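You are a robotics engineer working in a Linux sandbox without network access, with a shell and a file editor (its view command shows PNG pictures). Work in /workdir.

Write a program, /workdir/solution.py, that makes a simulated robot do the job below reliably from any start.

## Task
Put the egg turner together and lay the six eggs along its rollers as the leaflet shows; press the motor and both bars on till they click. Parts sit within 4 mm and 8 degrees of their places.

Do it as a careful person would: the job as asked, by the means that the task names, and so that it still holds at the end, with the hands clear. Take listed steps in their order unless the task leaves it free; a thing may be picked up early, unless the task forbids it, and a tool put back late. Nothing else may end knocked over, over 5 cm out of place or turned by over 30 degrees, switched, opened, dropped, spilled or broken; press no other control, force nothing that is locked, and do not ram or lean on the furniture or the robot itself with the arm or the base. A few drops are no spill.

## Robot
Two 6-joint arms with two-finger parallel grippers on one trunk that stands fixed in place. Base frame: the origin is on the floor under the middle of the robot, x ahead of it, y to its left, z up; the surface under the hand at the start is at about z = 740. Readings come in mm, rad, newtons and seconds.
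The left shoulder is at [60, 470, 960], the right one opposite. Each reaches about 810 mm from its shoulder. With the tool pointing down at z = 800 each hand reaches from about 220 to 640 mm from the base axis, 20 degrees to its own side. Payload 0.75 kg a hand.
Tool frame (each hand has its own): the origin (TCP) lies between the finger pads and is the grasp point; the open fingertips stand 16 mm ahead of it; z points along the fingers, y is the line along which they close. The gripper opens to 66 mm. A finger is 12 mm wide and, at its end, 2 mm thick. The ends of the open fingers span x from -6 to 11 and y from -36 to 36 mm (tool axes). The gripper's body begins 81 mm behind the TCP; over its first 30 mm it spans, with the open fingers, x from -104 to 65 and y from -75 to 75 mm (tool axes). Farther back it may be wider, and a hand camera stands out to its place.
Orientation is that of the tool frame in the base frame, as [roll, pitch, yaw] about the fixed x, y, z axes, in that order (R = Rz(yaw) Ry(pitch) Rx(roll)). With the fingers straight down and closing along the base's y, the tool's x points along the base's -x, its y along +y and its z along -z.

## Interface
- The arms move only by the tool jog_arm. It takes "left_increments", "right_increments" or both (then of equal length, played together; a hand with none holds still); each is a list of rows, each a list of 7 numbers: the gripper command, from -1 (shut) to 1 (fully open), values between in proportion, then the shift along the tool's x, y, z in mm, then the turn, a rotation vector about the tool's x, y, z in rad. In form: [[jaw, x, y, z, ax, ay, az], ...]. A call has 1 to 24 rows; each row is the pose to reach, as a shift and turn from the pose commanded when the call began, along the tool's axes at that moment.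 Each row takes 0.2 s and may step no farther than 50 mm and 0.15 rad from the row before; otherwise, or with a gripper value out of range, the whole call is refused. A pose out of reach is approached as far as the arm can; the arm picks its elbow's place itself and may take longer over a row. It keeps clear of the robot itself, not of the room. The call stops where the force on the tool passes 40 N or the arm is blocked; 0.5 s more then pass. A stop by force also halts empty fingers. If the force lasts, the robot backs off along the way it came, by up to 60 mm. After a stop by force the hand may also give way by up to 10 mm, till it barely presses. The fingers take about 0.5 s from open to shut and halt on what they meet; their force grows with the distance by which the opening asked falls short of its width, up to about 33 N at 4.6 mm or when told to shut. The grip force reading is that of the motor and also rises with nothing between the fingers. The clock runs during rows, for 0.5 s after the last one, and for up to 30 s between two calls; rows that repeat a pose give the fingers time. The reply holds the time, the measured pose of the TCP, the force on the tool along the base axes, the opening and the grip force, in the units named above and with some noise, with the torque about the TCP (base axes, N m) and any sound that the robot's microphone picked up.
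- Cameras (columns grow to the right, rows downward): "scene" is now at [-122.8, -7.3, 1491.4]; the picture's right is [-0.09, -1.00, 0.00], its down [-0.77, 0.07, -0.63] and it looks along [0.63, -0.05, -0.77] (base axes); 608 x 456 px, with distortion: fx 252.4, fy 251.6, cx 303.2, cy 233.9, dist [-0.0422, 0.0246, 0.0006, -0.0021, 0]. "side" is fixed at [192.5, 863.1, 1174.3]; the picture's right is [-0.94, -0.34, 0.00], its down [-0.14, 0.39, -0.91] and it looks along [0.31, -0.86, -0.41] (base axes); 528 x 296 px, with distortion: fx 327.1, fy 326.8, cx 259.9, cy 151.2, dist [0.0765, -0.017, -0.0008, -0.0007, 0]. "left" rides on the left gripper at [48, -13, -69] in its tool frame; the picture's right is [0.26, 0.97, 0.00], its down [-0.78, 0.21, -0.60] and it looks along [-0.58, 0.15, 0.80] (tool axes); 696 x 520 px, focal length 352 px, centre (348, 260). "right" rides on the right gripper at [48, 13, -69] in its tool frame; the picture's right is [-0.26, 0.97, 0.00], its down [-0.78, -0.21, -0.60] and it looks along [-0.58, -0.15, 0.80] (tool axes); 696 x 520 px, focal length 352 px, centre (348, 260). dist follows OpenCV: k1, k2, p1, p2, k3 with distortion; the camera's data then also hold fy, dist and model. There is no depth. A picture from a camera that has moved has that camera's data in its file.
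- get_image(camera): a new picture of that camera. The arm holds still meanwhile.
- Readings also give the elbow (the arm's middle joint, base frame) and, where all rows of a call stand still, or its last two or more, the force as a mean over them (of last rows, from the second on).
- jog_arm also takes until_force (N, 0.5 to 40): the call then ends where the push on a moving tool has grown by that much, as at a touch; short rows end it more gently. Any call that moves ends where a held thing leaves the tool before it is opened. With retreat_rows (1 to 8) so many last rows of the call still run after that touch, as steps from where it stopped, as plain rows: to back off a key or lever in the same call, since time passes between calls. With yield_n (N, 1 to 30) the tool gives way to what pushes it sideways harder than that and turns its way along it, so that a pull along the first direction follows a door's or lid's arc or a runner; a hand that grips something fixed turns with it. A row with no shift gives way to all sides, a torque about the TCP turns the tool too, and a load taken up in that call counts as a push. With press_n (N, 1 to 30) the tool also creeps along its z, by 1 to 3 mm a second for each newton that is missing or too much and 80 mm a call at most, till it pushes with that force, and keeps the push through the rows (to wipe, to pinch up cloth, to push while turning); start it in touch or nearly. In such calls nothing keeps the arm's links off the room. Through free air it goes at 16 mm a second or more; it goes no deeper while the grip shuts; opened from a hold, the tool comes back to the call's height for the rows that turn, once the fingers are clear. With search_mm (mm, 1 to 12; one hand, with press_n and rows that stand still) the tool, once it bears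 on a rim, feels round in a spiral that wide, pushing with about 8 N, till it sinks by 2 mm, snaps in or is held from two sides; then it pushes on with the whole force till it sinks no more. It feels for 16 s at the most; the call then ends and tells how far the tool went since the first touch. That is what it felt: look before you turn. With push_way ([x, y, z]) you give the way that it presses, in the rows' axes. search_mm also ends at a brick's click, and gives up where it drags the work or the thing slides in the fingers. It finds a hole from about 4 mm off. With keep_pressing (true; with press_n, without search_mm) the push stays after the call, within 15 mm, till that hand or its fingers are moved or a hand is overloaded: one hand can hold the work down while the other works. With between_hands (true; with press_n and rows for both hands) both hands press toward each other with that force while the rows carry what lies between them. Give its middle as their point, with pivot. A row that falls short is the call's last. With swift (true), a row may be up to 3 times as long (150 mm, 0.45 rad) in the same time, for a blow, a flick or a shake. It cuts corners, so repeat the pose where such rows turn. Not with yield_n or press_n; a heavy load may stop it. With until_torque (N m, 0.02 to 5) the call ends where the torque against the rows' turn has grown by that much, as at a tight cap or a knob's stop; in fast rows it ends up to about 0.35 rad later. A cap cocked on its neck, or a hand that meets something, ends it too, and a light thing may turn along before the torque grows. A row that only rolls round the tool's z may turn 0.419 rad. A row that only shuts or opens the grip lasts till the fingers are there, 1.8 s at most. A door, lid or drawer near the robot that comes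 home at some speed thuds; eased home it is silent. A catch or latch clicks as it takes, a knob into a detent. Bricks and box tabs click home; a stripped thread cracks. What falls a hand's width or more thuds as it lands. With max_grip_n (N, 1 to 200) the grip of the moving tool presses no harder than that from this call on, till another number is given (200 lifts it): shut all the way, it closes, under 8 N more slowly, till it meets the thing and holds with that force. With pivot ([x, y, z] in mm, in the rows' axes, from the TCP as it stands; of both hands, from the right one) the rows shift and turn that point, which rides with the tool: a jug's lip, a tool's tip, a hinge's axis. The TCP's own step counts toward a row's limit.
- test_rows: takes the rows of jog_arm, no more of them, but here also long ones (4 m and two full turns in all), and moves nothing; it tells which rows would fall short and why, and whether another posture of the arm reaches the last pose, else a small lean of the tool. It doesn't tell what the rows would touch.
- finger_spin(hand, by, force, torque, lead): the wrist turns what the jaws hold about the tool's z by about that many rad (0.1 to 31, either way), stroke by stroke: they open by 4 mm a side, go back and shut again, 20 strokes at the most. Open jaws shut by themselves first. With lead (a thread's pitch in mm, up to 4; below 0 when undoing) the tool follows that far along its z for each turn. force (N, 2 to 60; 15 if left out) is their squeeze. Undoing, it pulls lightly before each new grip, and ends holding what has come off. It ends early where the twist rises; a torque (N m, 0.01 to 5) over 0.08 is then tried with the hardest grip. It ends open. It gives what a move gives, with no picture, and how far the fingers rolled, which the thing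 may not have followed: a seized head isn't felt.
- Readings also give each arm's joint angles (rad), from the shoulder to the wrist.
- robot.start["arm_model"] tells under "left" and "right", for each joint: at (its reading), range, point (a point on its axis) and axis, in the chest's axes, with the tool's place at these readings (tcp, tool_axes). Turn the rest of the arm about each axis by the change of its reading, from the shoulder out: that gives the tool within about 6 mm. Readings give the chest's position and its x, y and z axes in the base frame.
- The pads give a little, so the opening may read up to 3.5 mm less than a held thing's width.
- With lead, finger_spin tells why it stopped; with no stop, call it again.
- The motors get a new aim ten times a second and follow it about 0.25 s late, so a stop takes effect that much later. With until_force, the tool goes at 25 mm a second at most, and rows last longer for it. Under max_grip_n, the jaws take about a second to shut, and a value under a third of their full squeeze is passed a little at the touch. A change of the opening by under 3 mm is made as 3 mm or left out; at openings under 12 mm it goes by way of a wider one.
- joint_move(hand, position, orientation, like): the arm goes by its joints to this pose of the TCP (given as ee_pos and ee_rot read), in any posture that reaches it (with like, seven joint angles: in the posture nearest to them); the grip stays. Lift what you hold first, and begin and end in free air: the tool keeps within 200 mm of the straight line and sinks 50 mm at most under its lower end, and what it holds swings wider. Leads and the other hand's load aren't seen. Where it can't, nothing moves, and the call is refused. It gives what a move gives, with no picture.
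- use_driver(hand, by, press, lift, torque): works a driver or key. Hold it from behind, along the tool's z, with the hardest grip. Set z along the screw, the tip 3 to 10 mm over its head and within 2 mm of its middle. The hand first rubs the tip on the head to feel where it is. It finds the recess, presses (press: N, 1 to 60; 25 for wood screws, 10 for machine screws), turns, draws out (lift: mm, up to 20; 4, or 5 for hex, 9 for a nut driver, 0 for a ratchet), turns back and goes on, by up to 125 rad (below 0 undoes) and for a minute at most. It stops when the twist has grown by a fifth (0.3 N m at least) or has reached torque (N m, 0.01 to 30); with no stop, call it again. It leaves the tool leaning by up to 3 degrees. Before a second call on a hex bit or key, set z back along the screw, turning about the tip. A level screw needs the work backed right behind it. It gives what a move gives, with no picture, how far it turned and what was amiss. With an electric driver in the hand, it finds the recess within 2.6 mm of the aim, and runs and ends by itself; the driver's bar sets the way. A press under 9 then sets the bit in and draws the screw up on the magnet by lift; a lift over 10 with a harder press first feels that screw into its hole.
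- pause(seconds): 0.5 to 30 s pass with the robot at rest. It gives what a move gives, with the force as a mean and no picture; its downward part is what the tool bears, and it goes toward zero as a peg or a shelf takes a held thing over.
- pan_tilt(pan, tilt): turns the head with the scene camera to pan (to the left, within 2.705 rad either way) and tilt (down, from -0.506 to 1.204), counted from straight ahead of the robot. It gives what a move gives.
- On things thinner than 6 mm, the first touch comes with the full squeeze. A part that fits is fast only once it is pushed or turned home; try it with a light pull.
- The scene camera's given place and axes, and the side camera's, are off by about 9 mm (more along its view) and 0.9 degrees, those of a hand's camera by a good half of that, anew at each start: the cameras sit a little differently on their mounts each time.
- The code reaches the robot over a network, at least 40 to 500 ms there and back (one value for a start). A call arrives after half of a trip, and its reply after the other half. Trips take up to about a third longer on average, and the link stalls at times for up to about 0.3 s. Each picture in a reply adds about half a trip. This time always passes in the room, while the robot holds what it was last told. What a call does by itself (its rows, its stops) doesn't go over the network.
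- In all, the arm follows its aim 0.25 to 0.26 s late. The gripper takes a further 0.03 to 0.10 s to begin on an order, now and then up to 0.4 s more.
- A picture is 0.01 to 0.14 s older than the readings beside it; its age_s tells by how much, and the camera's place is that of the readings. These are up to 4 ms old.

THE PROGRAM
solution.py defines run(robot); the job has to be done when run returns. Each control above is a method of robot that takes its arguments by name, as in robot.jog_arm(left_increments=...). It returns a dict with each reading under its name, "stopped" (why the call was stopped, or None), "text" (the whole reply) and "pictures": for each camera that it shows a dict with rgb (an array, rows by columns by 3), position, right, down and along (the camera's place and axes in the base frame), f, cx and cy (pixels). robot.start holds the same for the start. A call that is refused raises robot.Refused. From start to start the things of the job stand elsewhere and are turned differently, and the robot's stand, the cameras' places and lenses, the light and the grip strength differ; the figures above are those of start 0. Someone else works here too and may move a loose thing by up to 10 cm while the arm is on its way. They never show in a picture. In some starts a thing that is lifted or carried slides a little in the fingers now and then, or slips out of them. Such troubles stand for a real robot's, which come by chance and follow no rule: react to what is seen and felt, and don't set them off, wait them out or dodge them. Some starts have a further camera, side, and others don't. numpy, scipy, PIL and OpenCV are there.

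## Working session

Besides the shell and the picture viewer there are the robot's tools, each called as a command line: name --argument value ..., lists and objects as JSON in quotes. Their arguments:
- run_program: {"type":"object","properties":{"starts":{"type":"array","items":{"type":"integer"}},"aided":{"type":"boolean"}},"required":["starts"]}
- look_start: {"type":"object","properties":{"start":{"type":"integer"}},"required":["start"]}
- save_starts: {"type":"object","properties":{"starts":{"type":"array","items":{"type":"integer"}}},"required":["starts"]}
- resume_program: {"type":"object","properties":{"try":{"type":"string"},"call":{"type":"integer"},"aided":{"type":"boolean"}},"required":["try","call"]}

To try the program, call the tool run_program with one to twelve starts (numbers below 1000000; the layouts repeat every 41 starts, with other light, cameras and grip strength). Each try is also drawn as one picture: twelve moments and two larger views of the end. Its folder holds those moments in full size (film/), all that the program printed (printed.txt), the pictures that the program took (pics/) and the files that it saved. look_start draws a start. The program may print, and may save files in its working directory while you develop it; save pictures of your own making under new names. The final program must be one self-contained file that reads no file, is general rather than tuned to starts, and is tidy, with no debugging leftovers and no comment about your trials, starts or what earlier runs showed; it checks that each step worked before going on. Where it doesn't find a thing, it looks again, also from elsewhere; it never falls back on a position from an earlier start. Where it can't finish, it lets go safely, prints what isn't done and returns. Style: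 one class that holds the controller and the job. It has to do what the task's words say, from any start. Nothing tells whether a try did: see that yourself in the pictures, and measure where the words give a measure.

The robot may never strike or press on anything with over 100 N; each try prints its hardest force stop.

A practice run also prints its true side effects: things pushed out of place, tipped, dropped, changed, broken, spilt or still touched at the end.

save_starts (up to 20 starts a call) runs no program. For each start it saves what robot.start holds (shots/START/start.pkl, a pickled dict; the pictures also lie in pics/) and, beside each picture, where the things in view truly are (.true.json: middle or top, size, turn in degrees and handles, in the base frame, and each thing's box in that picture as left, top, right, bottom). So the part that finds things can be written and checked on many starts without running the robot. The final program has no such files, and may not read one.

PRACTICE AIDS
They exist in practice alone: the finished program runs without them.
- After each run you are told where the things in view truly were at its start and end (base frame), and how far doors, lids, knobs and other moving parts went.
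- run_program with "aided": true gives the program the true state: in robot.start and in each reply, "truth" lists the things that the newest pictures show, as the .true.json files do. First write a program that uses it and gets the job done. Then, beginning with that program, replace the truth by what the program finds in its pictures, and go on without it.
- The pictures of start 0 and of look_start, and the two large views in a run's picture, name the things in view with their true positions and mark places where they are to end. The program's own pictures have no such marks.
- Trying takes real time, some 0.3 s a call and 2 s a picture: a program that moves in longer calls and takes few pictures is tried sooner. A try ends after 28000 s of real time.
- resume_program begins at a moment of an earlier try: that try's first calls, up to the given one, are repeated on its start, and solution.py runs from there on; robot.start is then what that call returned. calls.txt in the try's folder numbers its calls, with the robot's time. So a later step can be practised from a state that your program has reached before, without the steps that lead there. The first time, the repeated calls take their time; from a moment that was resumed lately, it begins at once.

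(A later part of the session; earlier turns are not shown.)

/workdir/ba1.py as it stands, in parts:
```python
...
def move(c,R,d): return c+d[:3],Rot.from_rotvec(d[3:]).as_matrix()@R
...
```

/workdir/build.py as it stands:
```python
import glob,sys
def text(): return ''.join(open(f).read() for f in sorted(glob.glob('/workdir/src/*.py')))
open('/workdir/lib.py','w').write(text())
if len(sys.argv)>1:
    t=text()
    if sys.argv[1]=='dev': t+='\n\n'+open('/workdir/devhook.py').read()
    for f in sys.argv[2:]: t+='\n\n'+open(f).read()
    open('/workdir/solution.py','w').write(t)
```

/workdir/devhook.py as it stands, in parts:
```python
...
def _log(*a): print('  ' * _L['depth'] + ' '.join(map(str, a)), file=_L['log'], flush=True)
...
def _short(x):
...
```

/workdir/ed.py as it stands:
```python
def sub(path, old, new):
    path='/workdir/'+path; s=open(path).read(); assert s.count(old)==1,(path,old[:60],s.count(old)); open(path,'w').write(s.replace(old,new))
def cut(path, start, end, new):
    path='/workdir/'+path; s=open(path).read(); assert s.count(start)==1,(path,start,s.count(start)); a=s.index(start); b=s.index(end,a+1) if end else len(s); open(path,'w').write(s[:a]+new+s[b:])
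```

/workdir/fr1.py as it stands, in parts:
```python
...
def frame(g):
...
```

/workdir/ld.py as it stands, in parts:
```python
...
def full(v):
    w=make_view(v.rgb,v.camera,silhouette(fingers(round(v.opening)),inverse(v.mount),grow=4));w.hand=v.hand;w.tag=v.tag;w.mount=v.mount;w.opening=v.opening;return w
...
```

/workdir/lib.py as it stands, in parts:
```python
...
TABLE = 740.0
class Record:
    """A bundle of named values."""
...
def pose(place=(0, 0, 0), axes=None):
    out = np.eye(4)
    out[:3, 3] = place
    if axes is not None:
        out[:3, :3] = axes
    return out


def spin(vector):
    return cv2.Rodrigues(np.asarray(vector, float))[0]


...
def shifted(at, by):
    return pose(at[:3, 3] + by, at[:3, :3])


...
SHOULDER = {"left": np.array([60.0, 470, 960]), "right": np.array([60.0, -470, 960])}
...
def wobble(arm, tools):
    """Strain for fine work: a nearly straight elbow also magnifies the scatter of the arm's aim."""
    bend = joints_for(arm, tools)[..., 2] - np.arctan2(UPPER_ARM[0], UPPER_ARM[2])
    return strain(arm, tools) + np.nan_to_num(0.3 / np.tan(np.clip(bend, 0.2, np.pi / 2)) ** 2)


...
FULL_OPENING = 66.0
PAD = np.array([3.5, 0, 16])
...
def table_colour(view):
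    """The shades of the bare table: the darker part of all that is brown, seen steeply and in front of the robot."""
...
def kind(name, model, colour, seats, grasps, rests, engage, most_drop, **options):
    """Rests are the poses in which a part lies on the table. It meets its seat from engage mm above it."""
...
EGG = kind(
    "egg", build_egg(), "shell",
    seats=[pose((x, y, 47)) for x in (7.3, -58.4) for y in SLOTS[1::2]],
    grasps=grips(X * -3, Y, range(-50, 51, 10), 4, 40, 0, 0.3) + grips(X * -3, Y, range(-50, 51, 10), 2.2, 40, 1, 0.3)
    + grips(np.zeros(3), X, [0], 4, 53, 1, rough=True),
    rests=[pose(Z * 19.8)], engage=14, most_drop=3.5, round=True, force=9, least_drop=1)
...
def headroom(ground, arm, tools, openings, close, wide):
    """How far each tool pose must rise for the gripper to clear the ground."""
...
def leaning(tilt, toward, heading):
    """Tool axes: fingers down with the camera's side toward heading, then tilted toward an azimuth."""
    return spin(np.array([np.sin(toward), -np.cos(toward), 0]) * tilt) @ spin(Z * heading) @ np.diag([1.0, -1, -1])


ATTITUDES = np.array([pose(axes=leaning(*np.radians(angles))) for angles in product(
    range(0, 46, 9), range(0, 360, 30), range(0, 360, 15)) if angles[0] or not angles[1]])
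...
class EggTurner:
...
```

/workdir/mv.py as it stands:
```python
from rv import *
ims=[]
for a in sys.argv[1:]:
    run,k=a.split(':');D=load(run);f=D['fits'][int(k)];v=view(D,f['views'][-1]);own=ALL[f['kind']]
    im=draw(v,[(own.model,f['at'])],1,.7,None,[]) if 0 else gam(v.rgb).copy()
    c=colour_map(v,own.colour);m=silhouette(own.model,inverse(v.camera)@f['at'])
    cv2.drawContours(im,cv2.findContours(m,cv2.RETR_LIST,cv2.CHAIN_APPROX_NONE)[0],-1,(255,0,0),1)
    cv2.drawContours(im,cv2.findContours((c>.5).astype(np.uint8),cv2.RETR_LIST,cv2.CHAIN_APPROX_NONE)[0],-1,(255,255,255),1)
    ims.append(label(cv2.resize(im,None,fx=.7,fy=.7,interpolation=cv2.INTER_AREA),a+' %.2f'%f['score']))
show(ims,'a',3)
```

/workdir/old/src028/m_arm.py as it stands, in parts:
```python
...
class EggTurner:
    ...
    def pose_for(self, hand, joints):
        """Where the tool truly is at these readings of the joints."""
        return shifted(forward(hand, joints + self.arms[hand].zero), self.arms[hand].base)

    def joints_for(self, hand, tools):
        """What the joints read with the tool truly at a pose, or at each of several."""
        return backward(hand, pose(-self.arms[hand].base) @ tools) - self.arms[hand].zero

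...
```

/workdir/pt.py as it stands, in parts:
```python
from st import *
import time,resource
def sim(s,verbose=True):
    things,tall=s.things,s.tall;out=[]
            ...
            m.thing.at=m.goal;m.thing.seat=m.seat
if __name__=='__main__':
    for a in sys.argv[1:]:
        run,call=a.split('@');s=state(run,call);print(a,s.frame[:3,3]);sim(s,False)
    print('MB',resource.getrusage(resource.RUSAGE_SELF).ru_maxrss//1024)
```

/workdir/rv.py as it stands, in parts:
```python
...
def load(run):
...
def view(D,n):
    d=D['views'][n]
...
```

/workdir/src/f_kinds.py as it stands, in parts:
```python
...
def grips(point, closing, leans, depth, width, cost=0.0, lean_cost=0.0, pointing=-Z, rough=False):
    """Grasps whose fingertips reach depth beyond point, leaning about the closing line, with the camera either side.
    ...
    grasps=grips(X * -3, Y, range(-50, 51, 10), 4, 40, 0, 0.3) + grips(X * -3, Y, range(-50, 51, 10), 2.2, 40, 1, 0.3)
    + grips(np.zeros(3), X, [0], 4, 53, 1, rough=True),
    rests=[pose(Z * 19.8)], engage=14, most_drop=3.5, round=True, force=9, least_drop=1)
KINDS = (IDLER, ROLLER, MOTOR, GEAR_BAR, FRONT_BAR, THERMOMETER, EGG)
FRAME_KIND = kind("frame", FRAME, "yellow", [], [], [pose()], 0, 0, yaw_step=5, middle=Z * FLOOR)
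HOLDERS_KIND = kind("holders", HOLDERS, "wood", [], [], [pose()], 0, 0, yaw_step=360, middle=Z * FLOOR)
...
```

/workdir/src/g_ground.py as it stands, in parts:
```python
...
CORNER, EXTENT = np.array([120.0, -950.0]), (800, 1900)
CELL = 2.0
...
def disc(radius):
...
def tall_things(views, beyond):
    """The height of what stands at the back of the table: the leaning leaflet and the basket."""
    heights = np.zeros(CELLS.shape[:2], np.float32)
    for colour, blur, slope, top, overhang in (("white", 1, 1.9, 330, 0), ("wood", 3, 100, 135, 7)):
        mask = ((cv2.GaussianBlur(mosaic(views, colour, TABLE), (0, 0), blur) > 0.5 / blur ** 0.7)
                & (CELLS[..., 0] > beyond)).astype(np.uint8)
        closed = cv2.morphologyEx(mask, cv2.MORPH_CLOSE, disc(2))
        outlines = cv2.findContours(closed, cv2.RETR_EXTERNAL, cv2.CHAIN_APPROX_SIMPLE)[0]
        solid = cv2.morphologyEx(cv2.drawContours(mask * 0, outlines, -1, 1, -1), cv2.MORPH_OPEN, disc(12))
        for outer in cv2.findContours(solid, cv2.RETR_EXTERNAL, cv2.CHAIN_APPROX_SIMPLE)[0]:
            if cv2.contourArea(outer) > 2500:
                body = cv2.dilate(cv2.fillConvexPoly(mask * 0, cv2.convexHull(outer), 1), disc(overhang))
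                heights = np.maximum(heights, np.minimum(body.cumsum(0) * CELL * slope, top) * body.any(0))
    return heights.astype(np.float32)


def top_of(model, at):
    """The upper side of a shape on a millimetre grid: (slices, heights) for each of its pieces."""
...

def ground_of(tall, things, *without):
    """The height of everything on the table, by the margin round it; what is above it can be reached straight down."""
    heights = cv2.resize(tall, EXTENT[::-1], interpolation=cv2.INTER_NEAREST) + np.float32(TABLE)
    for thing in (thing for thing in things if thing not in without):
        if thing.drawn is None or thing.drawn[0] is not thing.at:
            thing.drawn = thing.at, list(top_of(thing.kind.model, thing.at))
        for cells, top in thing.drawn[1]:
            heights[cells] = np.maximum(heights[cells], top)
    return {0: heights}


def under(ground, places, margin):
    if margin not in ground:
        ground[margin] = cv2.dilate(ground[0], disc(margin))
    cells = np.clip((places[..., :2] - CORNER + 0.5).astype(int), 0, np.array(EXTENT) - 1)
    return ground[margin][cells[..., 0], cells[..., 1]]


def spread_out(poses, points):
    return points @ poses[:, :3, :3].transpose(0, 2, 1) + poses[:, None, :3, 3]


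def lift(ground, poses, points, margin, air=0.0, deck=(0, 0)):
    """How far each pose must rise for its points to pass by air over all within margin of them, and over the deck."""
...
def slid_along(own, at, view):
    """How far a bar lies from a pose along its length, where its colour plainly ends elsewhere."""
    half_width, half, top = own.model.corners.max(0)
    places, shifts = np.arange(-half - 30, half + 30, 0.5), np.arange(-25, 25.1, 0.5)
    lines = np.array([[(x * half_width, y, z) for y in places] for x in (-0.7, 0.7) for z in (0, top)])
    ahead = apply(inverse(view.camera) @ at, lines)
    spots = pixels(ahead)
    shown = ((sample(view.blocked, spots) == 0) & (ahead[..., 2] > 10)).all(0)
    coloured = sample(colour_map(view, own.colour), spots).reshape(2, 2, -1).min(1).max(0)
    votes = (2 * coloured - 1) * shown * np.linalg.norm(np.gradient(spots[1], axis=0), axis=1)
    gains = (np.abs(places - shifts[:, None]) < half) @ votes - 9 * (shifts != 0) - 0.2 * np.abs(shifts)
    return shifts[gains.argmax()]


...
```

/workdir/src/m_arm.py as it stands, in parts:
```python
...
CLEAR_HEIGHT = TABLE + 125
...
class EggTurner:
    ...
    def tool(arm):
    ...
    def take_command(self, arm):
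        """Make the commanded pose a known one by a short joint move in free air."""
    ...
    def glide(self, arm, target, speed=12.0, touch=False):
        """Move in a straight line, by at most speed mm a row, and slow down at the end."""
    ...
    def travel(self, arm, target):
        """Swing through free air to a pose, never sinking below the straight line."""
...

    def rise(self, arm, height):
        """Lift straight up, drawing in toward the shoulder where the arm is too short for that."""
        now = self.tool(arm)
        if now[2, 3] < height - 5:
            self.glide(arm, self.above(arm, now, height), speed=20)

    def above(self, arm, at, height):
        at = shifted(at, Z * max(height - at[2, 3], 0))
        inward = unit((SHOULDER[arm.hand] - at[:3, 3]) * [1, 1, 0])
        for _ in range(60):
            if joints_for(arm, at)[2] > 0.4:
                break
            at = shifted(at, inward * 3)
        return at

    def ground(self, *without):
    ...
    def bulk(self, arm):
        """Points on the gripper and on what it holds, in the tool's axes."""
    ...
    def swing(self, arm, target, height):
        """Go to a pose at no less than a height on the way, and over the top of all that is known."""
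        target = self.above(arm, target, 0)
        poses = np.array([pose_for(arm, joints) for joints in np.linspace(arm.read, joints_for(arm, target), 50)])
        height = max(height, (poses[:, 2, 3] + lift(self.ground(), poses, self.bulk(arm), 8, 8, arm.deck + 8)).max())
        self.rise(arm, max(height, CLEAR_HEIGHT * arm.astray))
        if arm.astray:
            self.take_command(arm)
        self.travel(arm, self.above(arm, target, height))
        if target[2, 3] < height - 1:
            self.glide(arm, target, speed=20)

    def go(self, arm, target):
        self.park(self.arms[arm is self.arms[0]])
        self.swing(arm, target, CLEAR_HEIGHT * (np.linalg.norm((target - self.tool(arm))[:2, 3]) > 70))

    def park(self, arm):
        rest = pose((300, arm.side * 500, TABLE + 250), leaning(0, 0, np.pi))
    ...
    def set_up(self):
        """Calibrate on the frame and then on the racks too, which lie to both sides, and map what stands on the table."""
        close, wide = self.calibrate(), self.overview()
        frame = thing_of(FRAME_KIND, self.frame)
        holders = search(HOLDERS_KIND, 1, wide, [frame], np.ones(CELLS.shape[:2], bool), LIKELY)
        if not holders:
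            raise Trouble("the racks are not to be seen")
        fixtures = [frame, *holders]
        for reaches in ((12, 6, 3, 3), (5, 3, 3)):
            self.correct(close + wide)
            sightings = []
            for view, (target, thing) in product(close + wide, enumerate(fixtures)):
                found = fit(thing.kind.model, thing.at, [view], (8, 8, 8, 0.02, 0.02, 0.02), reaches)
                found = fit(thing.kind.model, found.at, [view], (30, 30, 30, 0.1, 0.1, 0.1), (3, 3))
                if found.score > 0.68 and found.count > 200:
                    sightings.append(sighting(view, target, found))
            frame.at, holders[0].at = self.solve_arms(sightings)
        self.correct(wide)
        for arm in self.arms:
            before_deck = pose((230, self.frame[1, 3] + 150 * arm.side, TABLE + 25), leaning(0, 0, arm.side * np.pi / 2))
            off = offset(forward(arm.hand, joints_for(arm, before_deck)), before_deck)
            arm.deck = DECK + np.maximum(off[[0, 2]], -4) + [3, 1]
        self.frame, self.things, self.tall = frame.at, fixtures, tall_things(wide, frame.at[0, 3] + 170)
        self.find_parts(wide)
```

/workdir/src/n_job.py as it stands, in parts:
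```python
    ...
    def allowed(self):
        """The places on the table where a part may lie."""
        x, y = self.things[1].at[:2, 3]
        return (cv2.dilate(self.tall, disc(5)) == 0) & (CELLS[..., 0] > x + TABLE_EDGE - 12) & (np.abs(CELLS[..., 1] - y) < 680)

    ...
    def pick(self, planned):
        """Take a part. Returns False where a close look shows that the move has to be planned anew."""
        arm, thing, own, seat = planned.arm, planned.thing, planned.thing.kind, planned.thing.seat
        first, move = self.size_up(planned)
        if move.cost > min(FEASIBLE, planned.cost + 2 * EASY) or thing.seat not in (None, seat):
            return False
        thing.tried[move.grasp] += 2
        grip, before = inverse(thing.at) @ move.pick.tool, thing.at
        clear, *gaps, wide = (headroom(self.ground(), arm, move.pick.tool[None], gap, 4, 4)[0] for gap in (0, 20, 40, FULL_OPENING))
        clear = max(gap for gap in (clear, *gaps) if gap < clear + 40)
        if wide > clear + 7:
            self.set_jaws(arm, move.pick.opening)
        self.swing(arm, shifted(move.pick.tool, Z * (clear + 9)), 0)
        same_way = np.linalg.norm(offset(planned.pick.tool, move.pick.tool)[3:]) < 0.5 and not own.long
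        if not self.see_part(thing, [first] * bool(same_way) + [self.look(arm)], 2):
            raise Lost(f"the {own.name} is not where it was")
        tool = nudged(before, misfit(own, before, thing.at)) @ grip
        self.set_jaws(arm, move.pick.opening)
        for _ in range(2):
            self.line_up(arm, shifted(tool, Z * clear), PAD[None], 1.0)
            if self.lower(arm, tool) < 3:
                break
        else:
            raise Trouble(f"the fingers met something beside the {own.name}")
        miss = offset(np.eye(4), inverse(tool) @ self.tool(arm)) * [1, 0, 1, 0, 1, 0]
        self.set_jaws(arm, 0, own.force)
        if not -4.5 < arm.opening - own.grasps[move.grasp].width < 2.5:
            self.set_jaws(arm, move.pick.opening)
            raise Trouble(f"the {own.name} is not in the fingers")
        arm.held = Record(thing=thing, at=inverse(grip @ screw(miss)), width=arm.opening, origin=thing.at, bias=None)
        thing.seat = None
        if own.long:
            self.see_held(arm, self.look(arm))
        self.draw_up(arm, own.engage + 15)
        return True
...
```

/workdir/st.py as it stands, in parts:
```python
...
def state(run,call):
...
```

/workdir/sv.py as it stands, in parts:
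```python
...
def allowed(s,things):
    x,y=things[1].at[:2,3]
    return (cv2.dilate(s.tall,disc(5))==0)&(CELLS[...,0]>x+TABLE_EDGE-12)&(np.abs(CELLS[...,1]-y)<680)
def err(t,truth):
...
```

View /workdir/v/a.png

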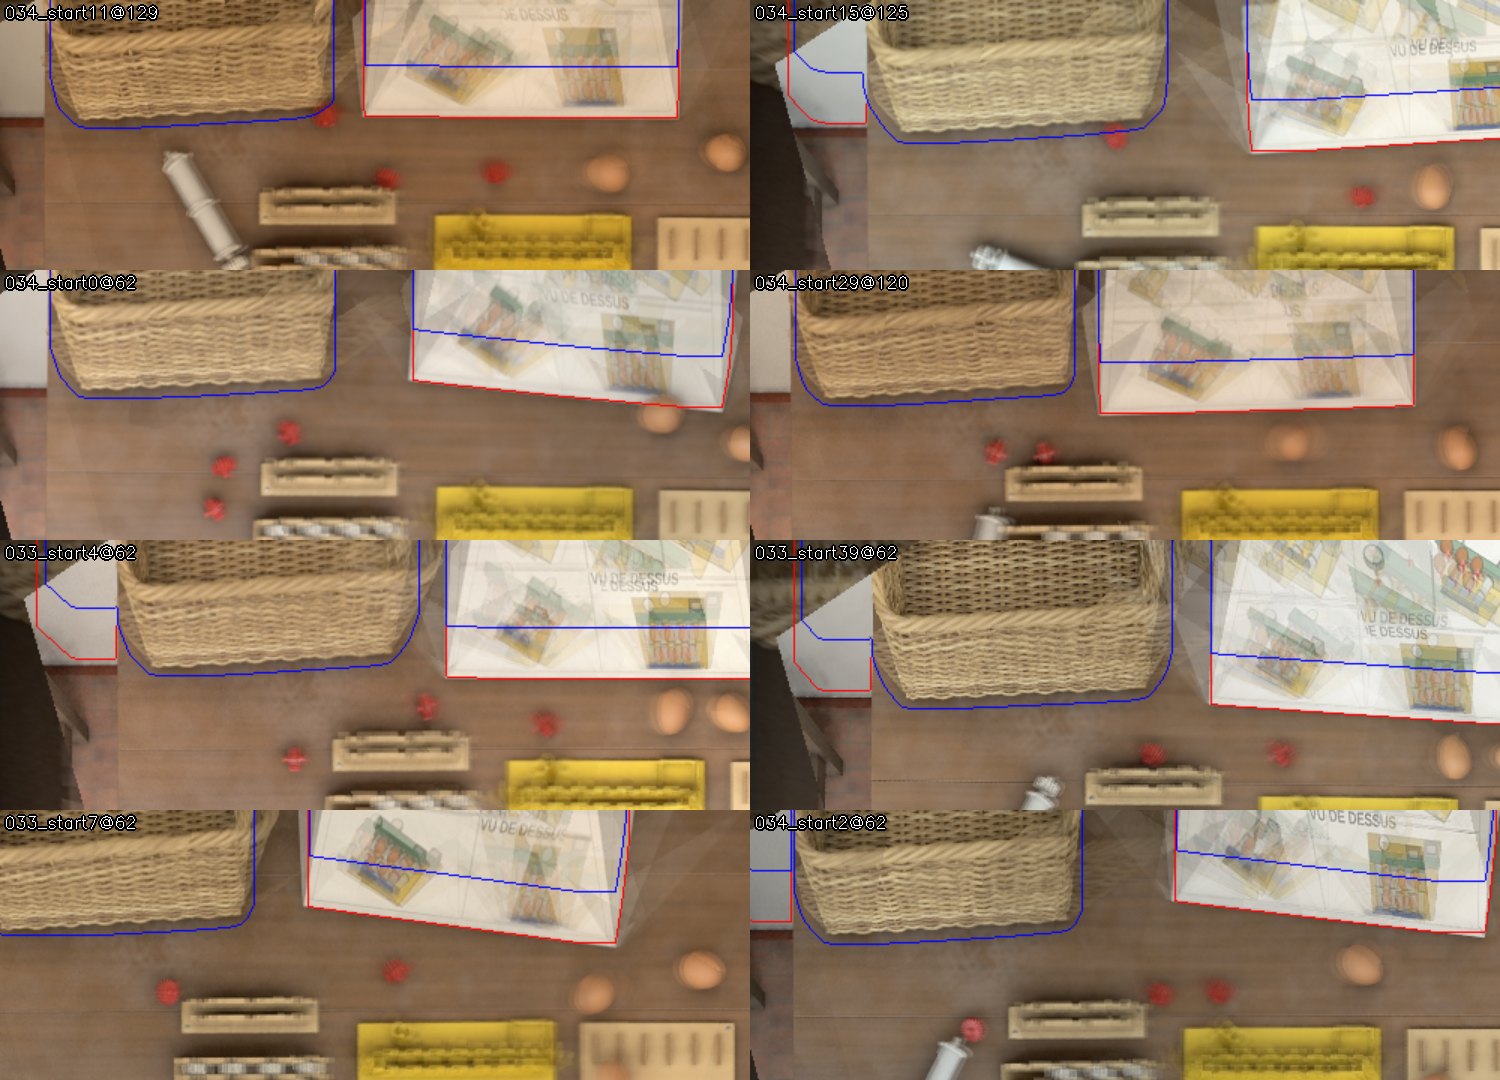

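```bash
cd /workdir && python - <<'EOF'
from ed import *
sub('src/g_ground.py','''    for colour, blur, slope, top, overhang in (("white", 1, 1.9, 330, 0), ("wood", 3, 100, 135, 7)):''','''    for colour, blur, slope, top, bulge in (("white", 1, 1.9, 330, 0), ("wood", 3, 100, 135, 2)):''')
sub('src/g_ground.py','disc(overhang))','disc(bulge))')
cut('src/g_ground.py','def ground_of(','def spread_out','''def ground_of(tall, things, *without):
    """The height of everything on the table; what is above it can be reached straight down."""
    heights = np.full(EXTENT, TABLE, np.float32)
    for thing in (thing for thing in things if thing not in without):
        if thing.drawn is None or thing.drawn[0] is not thing.at:
            thing.drawn = thing.at, list(top_of(thing.kind.model, thing.at))
        for cells, top in thing.drawn[1]:
            heights[cells] = np.maximum(heights[cells], top)
    return Record(tall=tall, heights=heights, grown={})


def under(ground, places, margin):
    """The highest ground within a margin of each place, or within three times that for tall things, which overhang."""
    if margin not in ground.grown:
        tall = cv2.dilate(ground.tall, disc(round(3 * margin / CELL))) + np.float32(TABLE)
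        ground.grown[margin] = np.maximum(cv2.dilate(ground.heights, disc(margin)),
                                          cv2.resize(tall, EXTENT[::-1], interpolation=cv2.INTER_NEAREST))
    cells = np.clip((places[..., :2] - CORNER + 0.5).astype(int), 0, np.array(EXTENT) - 1)
    return ground.grown[margin][cells[..., 0], cells[..., 1]]


''')
cut('src/m_arm.py','    def rise(self','        at = shifted(at, Z * max(height','''    def rise(self, arm, height):
        """Come out from under what is tall, and lift to a height."""
        start = self.backed_off(arm, self.tool(arm))
        for stop in (start, self.above(arm, start, height)):
            if stop[2, 3] > self.tool(arm)[2, 3] + 5:
                self.glide(arm, stop, speed=20)

    def backed_off(self, arm, at):
        """A pose moved up and back till the hand can rise straight from it, past the basket's rim."""
        poses = np.array([shifted(at, (-4 * k, 0, 6 * k)) for k in range(15)])
        return poses[np.argmax(lift(ground_of(self.tall, []), poses, self.bulk(arm), 8) <= 0)]

    def above(self, arm, at, height):
        """A pose raised to a height, and drawn in toward the shoulder where the arm is too short for that."""
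''')
cut('src/m_arm.py','        target = self.above(arm, target, 0)','    def go(self','''        target = self.above(arm, target, 0)
        end = self.backed_off(arm, target)
        self.rise(arm, 0)
        poses = np.array([pose_for(arm, joints) for joints in np.linspace(arm.read, joints_for(arm, end), 50)])
        height = max(height, (poses[:, 2, 3] + lift(self.ground(), poses, self.bulk(arm), 8, 8, arm.deck + 8)).max())
        self.rise(arm, max(height, CLEAR_HEIGHT * arm.astray))
        if arm.astray:
            self.take_command(arm)
        stops = self.above(arm, end, height), end, target
        self.travel(arm, stops[0])
        for last, stop in zip(stops, stops[1:]):
            if stop[2, 3] < last[2, 3] - 1:
                self.glide(arm, stop, speed=20)

''')
sub('src/n_job.py','''        clear, *gaps, wide = (headroom(self.ground(), arm, move.pick.tool[None], gap, 4, 4)[0] for gap in (0, 20, 40, FULL_OPENING))
        clear = max(gap for gap in (clear, *gaps) if gap < clear + 40)
        if wide > clear + 7:
''','''        low = ground_of(0 * self.tall, self.things)
        lifts = [headroom(low, arm, move.pick.tool[None], gap, 4, 4)[0] for gap in (0, 20, 40)]
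        clear = max(rise for rise in lifts if rise < lifts[0] + 40)
        if headroom(self.ground(), arm, move.pick.tool[None], FULL_OPENING, 4, 4)[0] > clear + 7:
''')
sub('src/n_job.py','cv2.dilate(self.tall, disc(5))','cv2.dilate(self.tall, disc(4))')
sub('sv.py','cv2.dilate(s.tall,disc(5))','cv2.dilate(s.tall,disc(4))')
EOF
python build.py dev; grep -n "ground\[" *.py | grep -v "^lib\|^solution" | head; cat devhook.py | head -120
```

```text
# ---- dev hook
import re, os, pickle, time, traceback, copy, resource
np.set_printoptions(precision=1, suppress=True, linewidth=200)
cv2.setNumThreads(1)
_ALL = {k.name: k for k in (*KINDS, FRAME_KIND, HOLDERS_KIND)}
_L = dict(calls=0, views=[], fits=[], t=0, log=open('log.txt', 'w'), depth=0)
def _log(*a): print('  ' * _L['depth'] + ' '.join(map(str, a)), file=_L['log'], flush=True)
class _Robot:
    def __init__(s, r): s.r = r; s.start = r.start; s.Refused = r.Refused
    def __getattr__(s, n):
        f = getattr(s.r, n)
        def g(**k):
            _L['calls'] += 1
            rep = f(**k); _L['t'] = rep.get('t', _L['t']); _L['truth'] = rep.get('truth') or _L.get('truth')
            if n != 'get_image':
                h = 'left' if 'left_increments' in k or k.get('hand') == 'left' else 'right'
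                lines = [l for l in rep['text'].split('\n') if not re.match(r'(t:|(left|right)(_| joints allow)|chest|head|stopped)', l)]
                _log('#%d' % _L['calls'], n, h[0], len(k.get(h + '_increments', ())), 'F', np.array(rep.get(h + '_mean force', rep[h + '_ft_force'])), 'w', rep[h + '_grip_width'], rep[h + '_grasp_force'], (rep['stopped'] or '')[:110], ' | '.join(lines)[:200])
            return rep
        return g
def _things(e): return [dict(kind=t.kind.name, **{k: copy.deepcopy(v) for k, v in vars(t).items() if k not in ('kind', 'drawn')}) for t in e.things]
def _dump(e, name):
    st = {k: v for k, v in vars(e).items() if k not in ('robot', 'things', 'arms') and not callable(v)}
    st['tall'] = st['tall'].astype(np.float16)
    import gzip
    pickle.dump(dict(st=st, things=_things(e), arms={a.hand: {k: v for k, v in vars(a).items() if k != 'held'} for a in e.arms}, calls=_L['calls']), gzip.open(name, 'wb', 1))
def _restore(e, name):
    import gzip
    d = pickle.load((gzip.open if open(name, 'rb').read(2) == b'\x1f\x8b' else open)(name, 'rb')); vars(e).update(d['st']); _L['calls'] = d['calls']; e.tall = e.tall.astype(np.float32)
    e.things = []
    for t in d['things']:
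        n = thing_of(_ALL[t['kind']], t['at']); vars(n).update({k: v for k, v in t.items() if k != 'kind' and not (k == 'tried' and len(v) != len(n.tried))}); e.things.append(n)
    for a in e.arms: vars(a).update(d['arms'][a.hand])
def _short(x):
    if isinstance(x, np.ndarray) and x.shape == (4, 4): return '<%s t%d>' % (x[:3, 3], np.degrees(np.arccos(np.clip(-x[2, 2], -1, 1))))
    if isinstance(x, np.ndarray): return str(x) if x.size < 8 else 'arr'
    if isinstance(x, Record):
        if hasattr(x, 'grasp'): return 'move(%s %s %s g%d c%.1f pick%.1f o%.0f place%.1f l%.1f)' % (x.arm.hand, _short(x.thing), x.goal[:3, 3], x.grasp, x.cost, x.pick.cost, x.pick.opening, x.place.cost, x.place.lift) + (' seat%s' % x.seat)
        if hasattr(x, 'hand'): return x.hand
        if hasattr(x, 'kind'): return '%s%s' % (x.kind.name, x.at[:3, 3])
        if hasattr(x, 'rgb'): return 'V%d' % x.n
        if hasattr(x, 'name'): return x.name
        if hasattr(x, 'tool'): return 'way(%s c%.1f o%.0f l%.1f)' % (_short(x.tool), x.cost, x.opening, x.lift)
        return 'rec'
    if isinstance(x, (list, tuple)): return '[' + ','.join(map(_short, x)) + ']'
    return '%.2f' % x if isinstance(x, float) else str(x)
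def _trace(name):
    f = getattr(EggTurner, name)
    def g(s, *a, **k):
        _log(name, *map(_short, a), '(t=%.0f)' % _L['t'] if _L['depth'] < 2 else '')
        _L['depth'] += 1
        try:
            r = f(s, *a, **k)
            if name in ('glide', 'travel'): d = offset(a[1], s.tool(a[0])); _log('miss', d[:3], d[3:] * 1000)
            elif r is not None: _log('->', _short(r))
            return r
        except Trouble as t:
            _log('!!', t); raise
        except ValueError:
            _log('!! VALUE', traceback.format_exc()); raise
        finally: _L['depth'] -= 1
    setattr(EggTurner, name, g)
for _n, _f in list(vars(EggTurner).items()):
    if callable(_f) and not isinstance(_f, staticmethod) and _n not in ('__init__', 'take_readings', 'tool', 'play', 'follow', 'ground', 'bulk', 'others', 'look', 'vantage', 'solve_arms', 'calibrate_mount', 'park', 'rise', 'set_frame', 'swing', 'go', 'parts', 'undone', 'filled', 'clicked', 'check_grip', 'free_hands', 'draw_up', 'take_aim', 'way_down', 'ways_down', 'work', 'advance', 'resting', 'above', 'correct', 'allowed', 'attempt', 'next_step', 'size_up', 'see_around') and not _n.startswith('_'): _trace(_n)
_att = EggTurner.attempt
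def _att2(s, step, *a):
    r = _att(s, step, *a)
    if r is not None: _log('!! STEP', type(r).__name__, str(r)[:200], ''.join(traceback.format_exception(r))[-900:] if not isinstance(r, Trouble) else '')
    return r
EggTurner.attempt = _att2
_look = EggTurner.look
def _look2(s, a):
    v = _look(s, a); v.n = len(_L['views'])
    os.makedirs('views', exist_ok=True); cv2.imwrite('views/%d.png' % v.n, v.rgb)
    _L['views'].append(dict(hand=a.hand, camera=v.camera, mount=a.mount, opening=a.opening, things=_things(s), read=v.read, call=_L['calls'], held=a.held and a.held.thing.kind.name, table=a.table, truth=_L.get('truth')))
    _log('look V%d' % v.n); return v
EggTurner.look = _look2
_refit = refit
def refit(own, at, views, others, *a, **k):
    r = _refit(own, at, views, others, *a, **k); d = offset(at, r.at)
    names = {id(x.model): n for n, x in _ALL.items()}
    _L['fits'].append(dict(kind=own.name, start=at, at=r.at, views=[v.n for v in views], score=r.score, count=r.count, args=a, others=[(names[id(m)], p) for m, p in others]))
    _log('refit F%d' % (len(_L['fits']) - 1), own.name, 'V%d' % views[-1].n, 's%.2f n%d' % (r.score, r.count), d[:3], np.degrees(d[3:])); return r
_axis = true_axis
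def true_axis(own, at, views, others):
    r = _axis(own, at, views, others); _log('AXIS', r[:3, 3], 'down %.0f -> %.0f' % tuple(-np.degrees(np.arcsin([at[2, 0], r[2, 0]]))), 'yaw %.0f' % np.degrees(np.arctan2(r[1, 0], r[0, 0])), _tr(own, r)); return r
_pointed = pointed
def pointed(at, views, others):
    r = _pointed(at, views, others)
    if r[:3, 0] @ at[:3, 0] < 0: _log('TURNED ROUND')
    return r
def _tr(own, at):
    key = {'egg': 'pullet', 'wide bar': 'wide', 'narrow bar': 'narrow'}.get(own.name, own.name)
    ts = [t for t in _L.get('truth') or [] if key in t['name']]
    if not ts: return ''
    t = min(ts, key=lambda t: np.linalg.norm(t['centre'] - at[:3, 3]))
    h = t['foot_top_z'][1] - t['foot_top_z'][0]; c = abs(np.cos(np.radians(t['tilt']))); s = np.sqrt(1 - c * c)
    p = np.linspace(0, min(s, .7), 300); H = 39.4 * (c + np.sqrt(np.maximum(s * s - p * p, 0))) + 53 * p
    return 'TRUE %s yaw %d tilt %d' % ([int(x) for x in t['centre']], t['yaw'], t['tilt']) + (' pitch %.0f' % np.degrees(np.arcsin(p[np.argmin(abs(H[:np.argmax(H) + 1] - h))])) if own is EGG else '')
_see = EggTurner.see_part
def _see2(s, thing, views, slack):
    r = _see(s, thing, views, slack); _log('SEEN', r, _short(thing), 'x', thing.at[:3, 0].round(2).tolist(), 'seat', thing.seat, _tr(thing.kind, thing.at)); return r
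EggTurner.see_part = _see2
_plan = plan
def plan(own, things, *a):
    e = _L['e']; _dump(e, 'state%d.pkl' % _L['calls']); t0 = time.process_time()
    m = _plan(own, things, *a); _log('PLAN at call', _L['calls'], own.name, _short(m), '%.1fs' % (time.process_time() - t0)); return m
_sa = EggTurner.solve_arms
def _sa2(s, sg):
    r = _sa(s, sg)
    if len(sg) > 10: _log('SOLVE', len(sg), r[0][:3, 3], r[1][:3, 3], [(a.zero * 1000, a.base) for a in s.arms], 'res', np.median([np.linalg.norm(x.weight @ offset(r[x.target], pose_for(x.arm, x.read) @ x.arm.mount @ x.at)) for x in sg]).round(1))
    return r
EggTurner.solve_arms = _sa2
_fp = EggTurner.find_parts
def _fp2(s, views):
    _fp(s, views)
    for t in s.things[2:]:
        if t.seat is None: _log('FOUND', _short(t), 'x', t.at[:3, 0].round(2).tolist(), _tr(t.kind, t.at))
EggTurner.find_parts = _fp2
def run(robot):
```

```bash
cd /workdir && sed -i "s/'size_up', 'see_around')/'size_up', 'see_around', 'backed_off')/" devhook.py && cat >> /tmp/add.txt <<'EOF'
EOF
python - <<'EOF'
from ed import *
sub('devhook.py','def run(robot):','''_bo = EggTurner.backed_off
def _bo2(s, arm, at):
    r = _bo(s, arm, at)
    if r[2, 3] > at[2, 3] + 1: _log('BACKED', _short(at), _short(r))
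    return r
EggTurner.backed_off = _bo2
_sl = slid_along
def slid_along(own, at, view):
    r = _sl(own, at, view)
    if r: _log('SLID', own.name, r, 'V%d' % view.n)
    return r
def run(robot):''')
EOF
cat hs2.py; python mv.py 033_start10:32 033_start21:76
```

```text
from rv import *
import glob,re
for run in sorted(glob.glob('runs/03[34]_*')):
    run=run[5:];D=load(run);out=[]
    for k,f in enumerate(D['fits']):
        if 'bar' in f['kind']:
            v=view(D,f['views'][-1]);own=ALL[f['kind']]
            s=slid_along(own,f['at'],v)
            out.append(('%s%d:'%(f['kind'][0],k) if abs(s)>1.5 else '')+'%g'%s)
    print(run[4:],' '.join(out))
```

View /workdir/v/a.png

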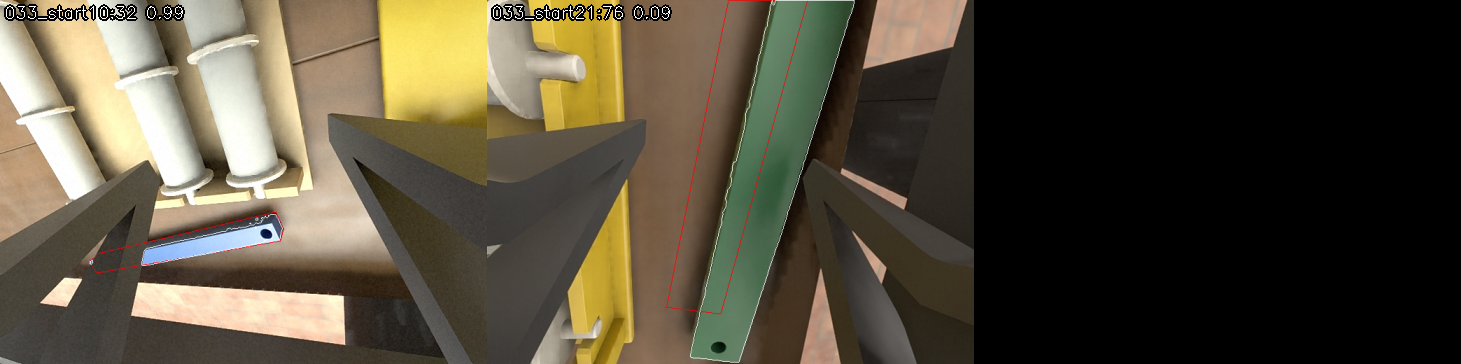

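```bash
cd /workdir && python - <<'EOF'
from ed import *
sub('src/g_ground.py','    return shifts[gains.argmax()]\n','    return shifts[gains.argmax()] if gains.max() > 0 else 0\n')
sub('src/m_arm.py','np.maximum(off[[0, 2]], -4) + [3, 1]','np.maximum(off[[0, 2]], -4) + 3')
s=open('pt.py').read()
s=s.replace("s=state(run,call);print(a,s.frame[:3,3]);sim(s,False)","""s=state(run,call);print(a,s.frame[:3,3]);retall(s,run,call);sim(s,False)""").replace("if __name__","""def retall(s,run,call):
    import rv
    D=rv.load(run);vs=[rv.view(D,n) for n in range(len(D['views'])) if D['views'][n]['call']<=int(call) and not D['views'][n]['things']][-12:]
    for v in vs:
        arm=[x for x in s.arms if x.hand==v.hand][0];d=D['views'][v.n];v.camera=pose_for(arm,d['read'])@arm.mount;v.table=table_colour(v)
    s.tall=tall_things(vs,s.frame[0,3]+170)
    if run<'035':
        for arm in s.arms: arm.deck=arm.deck+[0,2]
if __name__""")
open('pt.py','w').write(s)
EOF
python build.py dev; python hs2.py | grep -o "^start[0-9]*\|[nw][0-9]*:[-0-9.]*" | tr '\n' ' '; echo
f(){ for r in "$@"; do echo -n "$r@$(ls runs/$r/state* | sed 's/.*state//;s/.pkl//' | sort -n | head -1) "; done; }
(python pt.py $(f 033_start9 033_start10 033_start21 033_start33 033_start39) > /tmp/a.txt & python pt.py $(f 034_start19 034_start11 034_start0 034_start29 031_start28) > /tmp/b.txt; wait; cat /tmp/a.txt /tmp/b.txt | cut -c1-140)
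```

```text
start10 start21 w76:-25 start3 start33 start39 start4 start7 start9 start0 start11 start13 start14 start15 start19 start2 start29 w82:-10 w84:15 
033_start9@65 [416.8 -51.8 740. ]
033_start10@65 [ 417.47 -100.44  740.  ]
   idler l [605. 241.]->[378. -20. 761.] g11 c8.2 pick[0.6 t22/0 o39] place[0.4 t19/0 o39 l0.5] 6.9s
   therm l [654. 552.]->[519. 460. 760.] g16 c15.1 pick[3.6 t26/12 o49] place[0.1 t10/0 o52 l0.5] 1.6s
033_start21@63 [420.23   1.05 740.  ]
   therm r [ 495. -276.]->[240.   1. 765.] g0 c10.0 pick[0.0 t3/0 o52] place[0.0 t0/0 o52 l0.5] 2.1s
033_start33@67 [414.98  52.13 740.  ]
   therm r [ 291. -362.]->[235.  11. 765.] g3 c9.8 pick[0.1 t7/0 o52] place[0.1 t10/0 o52 l0.5] 2.1s
   egg l* [422.  66.]->2 g10 c8.6 pick[0.2 t0/0 o52] place[0.1 t0/0 o52 l1.0] 2.4s
033_start39@62 [ 417.65 -102.53  740.  ]
   idler l [585. 176.]->[344. -21. 761.] g0 c8.3 pick[1.7 t4/4 o19] place[0.3 t7/0 o23 l0.5] 7.7s
MB 308
034_start19@94 [415.4 -51.4 740. ]
034_start11@129 [473.28  -1.17 740.  ]
   idler l [641.  49.]->2 g13 c12.5 pick[7.8 t42/21 o39] place[3.9 t12/7 o34 l10.5] 7.8s
   idler l [716. 277.]->[435. 439. 753.] g8 c18.2 pick[4.0 t33/7 o34] place[0.8 t29/0 o39 l0.5] 7.5s
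   narrow bar NONE []
   therm r [ 445. -358.]->[293. -40. 765.] g0 c11.2 pick[0.0 t5/0 o52] place[0.0 t0/0 o52 l0.5] 1.7s
   egg r [ 636. -106.]->4 g23 c15.7 pick[11.4 t50/14 o48] place[2.4 t50/0 o52 l1.2] 3.4s
034_start0@62 [470.37  -3.24 740.  ]
   therm r [ 382. -299.]->[291.  79. 765.] g8 c36.9 pick[24.5 t36/35 o61] place[1.5 t40/0 o52 l0.5] 2.8s
   egg r [ 534. -466.]->2 g24 c9.1 pick[1.4 t40/0 o52] place[6.1 t40/7 o47 l3.3] 1.8s
034_start29@120 [467.4    1.81 740.  ]
   egg r [ 446. -268.]->2 g24 c8.8 pick[1.3 t36/0 o52] place[6.0 t40/7 o47 l3.3] 1.9s
   egg NONE [array([636., -15., 760.])]ls: cannot access 'runs/031_start28/state*': No such file or directory
Traceback (most recent call last):
  File "/workdir/pt.py", line 22, in <module>
    run,call=a.split('@');s=state(run,call);print(a,s.frame[:3,3]);retall(s,run,call);sim(s,False)
                            ~~~~~^^^^^^^^^^
  File "/workdir/st.py", line 7, in state
    d=pickle.load((gzip.open if open(name,'rb').read(2)==b'\x1f\x8b' else open)(name,'rb'))
                                ~~~~^^^^^^^^^^^
FileNotFoundError: [Errno 2] No such file or directory: '/workdir/runs/031_start28/state.pkl'
```

```bash
cd /workdir && python why.py 034_start29 120 egg | grep -v place; python - <<'EOF'
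from st import *
s=state('034_start29',120)
t=[t for t in s.things if t.kind is EGG and t.at[0,3]>630 and t.at[1,3]>-50][0]
print(t.at.round(2))
for arm in s.arms:
    print(arm.hand,arm.zero.round(3),arm.base.round(1),np.linalg.norm(t.at[:2,3]-SHOULDER[arm.hand][:2]))
    T=ATTITUDES.copy()
    A=np.array([pose(axes=leaning(*np.radians(a))) for a in product(range(30,75,3),range(0,360,10),range(0,360,15))])
    A[:,:3,3]=t.at[:3,3]+A[:,:3,2]*4-A[:,:3,:3]@PAD
    w=wobble(arm,A);tl=np.degrees(np.arccos(-A[:,2,2]))
    print([(int(round(x)),round(w[np.abs(tl-x)<1].min(),1)) for x in range(30,75,3)])
EOF
grep -h "egg" shots/29/pics/*scene*.true.json | head -0; python - <<'EOF'
import json,glob
for f in glob.glob('/workdir/shots/29/**/*scene*.true.json',recursive=True):
    d=json.load(open(f)); d=d if isinstance(d,list) else list(d.values())[0]
    for t in d:
        if 'egg' in t['name']: print(t)
EOF
```

```text
frame [467.4   1.8 740. ]
[ 650.8 -427.3  759.7] [-0.72, -0.69, 0.04] None
   near []
   pick left 0 inf t52/0 l0.0 n 0
   pick right 35 0.4 t10/7 l0.0 n 30
[635.9 -14.7 759.6] [-0.29, 0.96, -0.01] None
   near []
   pick left 0 inf t49/0 l0.0 n 0
   pick right 0 inf t49/0 l0.0 n 0
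[ 632.1 -238.7  759.3] [0.9, 0.43, -0.06] None
   near []
   pick left 0 inf t46/0 l0.0 n 0
   pick right 29 0.5 t16/0 l0.0 n 14
[ 445.6 -268.   767.3] [-0.94, 0.34, -0.06] None
   near []
   pick left 0 inf t46/0 l0.0 n 0
   pick right 33 0.0 t3/0 l0.0 n 44
[ 387.  -436.   759.6] [0.97, 0.25, -0.0] None
   near []
   pick left 0 inf t49/0 l0.0 n 0
   pick right 11 0.0 t0/0 l0.0 n 37
[ 470.8 -398.9  760.8] [0.13, 0.99, -0.0] None
   near []
   pick left 0 inf t49/0 l0.0 n 0
   pick right 10 0.0 t0/0 l0.0 n 44
[[ -0.3  -1.   -0.  635.9]
 [  1.   -0.3   0.  -14.7]
 [ -0.    0.    1.  759.6]
 [  0.    0.    0.    1. ]]
left [-0.   0.  -0.  -0.   0.  -0.1] [-0.6 -0.1  1.4] 752.6613622507218
[(30, np.float64(inf)), (33, np.float64(inf)), (36, np.float64(inf)), (39, np.float64(inf)), (42, np.float64(inf)), (45, np.float64(inf)), (48, np.float64(inf)), (51, np.float64(inf)), (54, np.float64(inf)), (57, np.float64(inf)), (60, np.float64(inf)), (63, np.float64(inf)), (66, np.float64(inf)), (69, np.float64(inf)), (72, np.float64(inf))]
right [ 0.  0.  0. -0. -0.  0.] [0.6 0.1 2.2] 734.1362105279669
[(30, np.float64(inf)), (33, np.float64(inf)), (36, np.float64(inf)), (39, np.float64(inf)), (42, np.float64(inf)), (45, np.float64(2.8)), (48, np.float64(2.4)), (51, np.float64(2.5)), (54, np.float64(2.6)), (57, np.float64(2.8)), (60, np.float64(3.2)), (63, np.float64(inf)), (66, np.float64(inf)), (69, np.float64(inf)), (72, np.float64(inf))]Traceback (most recent call last):
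  File "<stdin>", line 4, in <module>
TypeError: 'float' object is not iterable
```

```bash
cd /workdir && grep -h "^ *pick move.*egg.* g4[45] " runs/*/log.txt | cut -c1-170 | head -5; python - <<'EOF'
from ed import *
sub('src/f_kinds.py','''    + grips(np.zeros(3), X, [0], 4, 53, 1, rough=True),
''','''    + grips(np.zeros(3), X, [0], 4, 53, 1, rough=True)
    + [grasp for skew in np.radians([20, 45, 68, 79, 101, 112, 135, 160]) for grasp in grips(
        np.zeros(3), spin(Z * skew) @ Y, [-45, 45], 5.5, 40 + 13 * np.sin(skew) ** 2, 4 + 4 * np.sin(2 * skew) ** 2, rough=True)],
''')
sub('src/n_job.py','''        if not -4.5 < arm.opening - own.grasps[move.grasp].width < 2.5:''','''        grasp = own.grasps[move.grasp]
        if not -(0.4 * grasp.width if grasp.rough else 4.5) < arm.opening - grasp.width < 2.5:''')
EOF
python build.py dev;python why.py 034_start29 120 egg | grep -v place | sed -n 6,9p;  python pt.py 034_start29@120 034_start11@129| cut -c1-140
```

```text
pick move(right egg[ 770.3 -381.3  759.6] [ 392.3 -339.9  759.8] g44 c18.6 pick11.5 o57 place0.0 l1.0) seatNone (t=2107)
pick move(right egg[620.6 -88.6 760.1] [402.8 -99.1 759.8] g45 c10.3 pick1.3 o65 place0.1 l1.0) seatNone (t=1560)
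pick move(right egg[ 318.6 -129.6  759.6] [ 340.3 -251.   759.8] g44 c9.7 pick2.5 o59 place0.0 l1.0) seatNone (t=1706)
pick move(right egg[646.  -91.1 760.7] [ 391.  -237.1  759.8] g45 c12.1 pick4.8 o65 place0.0 l1.0) seatNone (t=1458)
[635.9 -14.7 759.6] [-0.29, 0.96, -0.01] None
   near []
   pick left 0 inf t49/0 l0.0 n 0
   pick right 55 8.6 t48/21 l0.0 n 2
034_start29@120 [467.4   1.8 740. ]
   egg r [ 446. -268.]->2 g24 c8.8 pick[1.3 t36/0 o52] place[6.0 t40/7 o47 l3.3] 3.2s
   egg NONE [array([636., -15., 760.])]
034_start11@129 [473.28  -1.17 740.  ]
   idler l [641.  49.]->2 g13 c12.5 pick[7.8 t42/21 o39] place[3.9 t12/7 o34 l10.5] 7.2s
   idler l [716. 277.]->[435. 439. 753.] g8 c18.2 pick[4.0 t33/7 o34] place[0.8 t29/0 o39 l0.5] 6.7s
   narrow bar NONE []
   therm r [ 445. -358.]->[293. -40. 765.] g0 c11.2 pick[0.0 t5/0 o52] place[0.0 t0/0 o52 l0.5] 1.5s
   egg r [ 453. -435.]->2 g24 c9.4 pick[1.4 t39/0 o52] place[6.5 t40/7 o47 l3.3] 2.7s
   egg r [ 636. -106.]->[ 467. -441.  760.] g65 c13.3 pick[1.8 t30/1 o64] place[0.2 t7/7 o66 l1.0] 3.7s
MB 307
```

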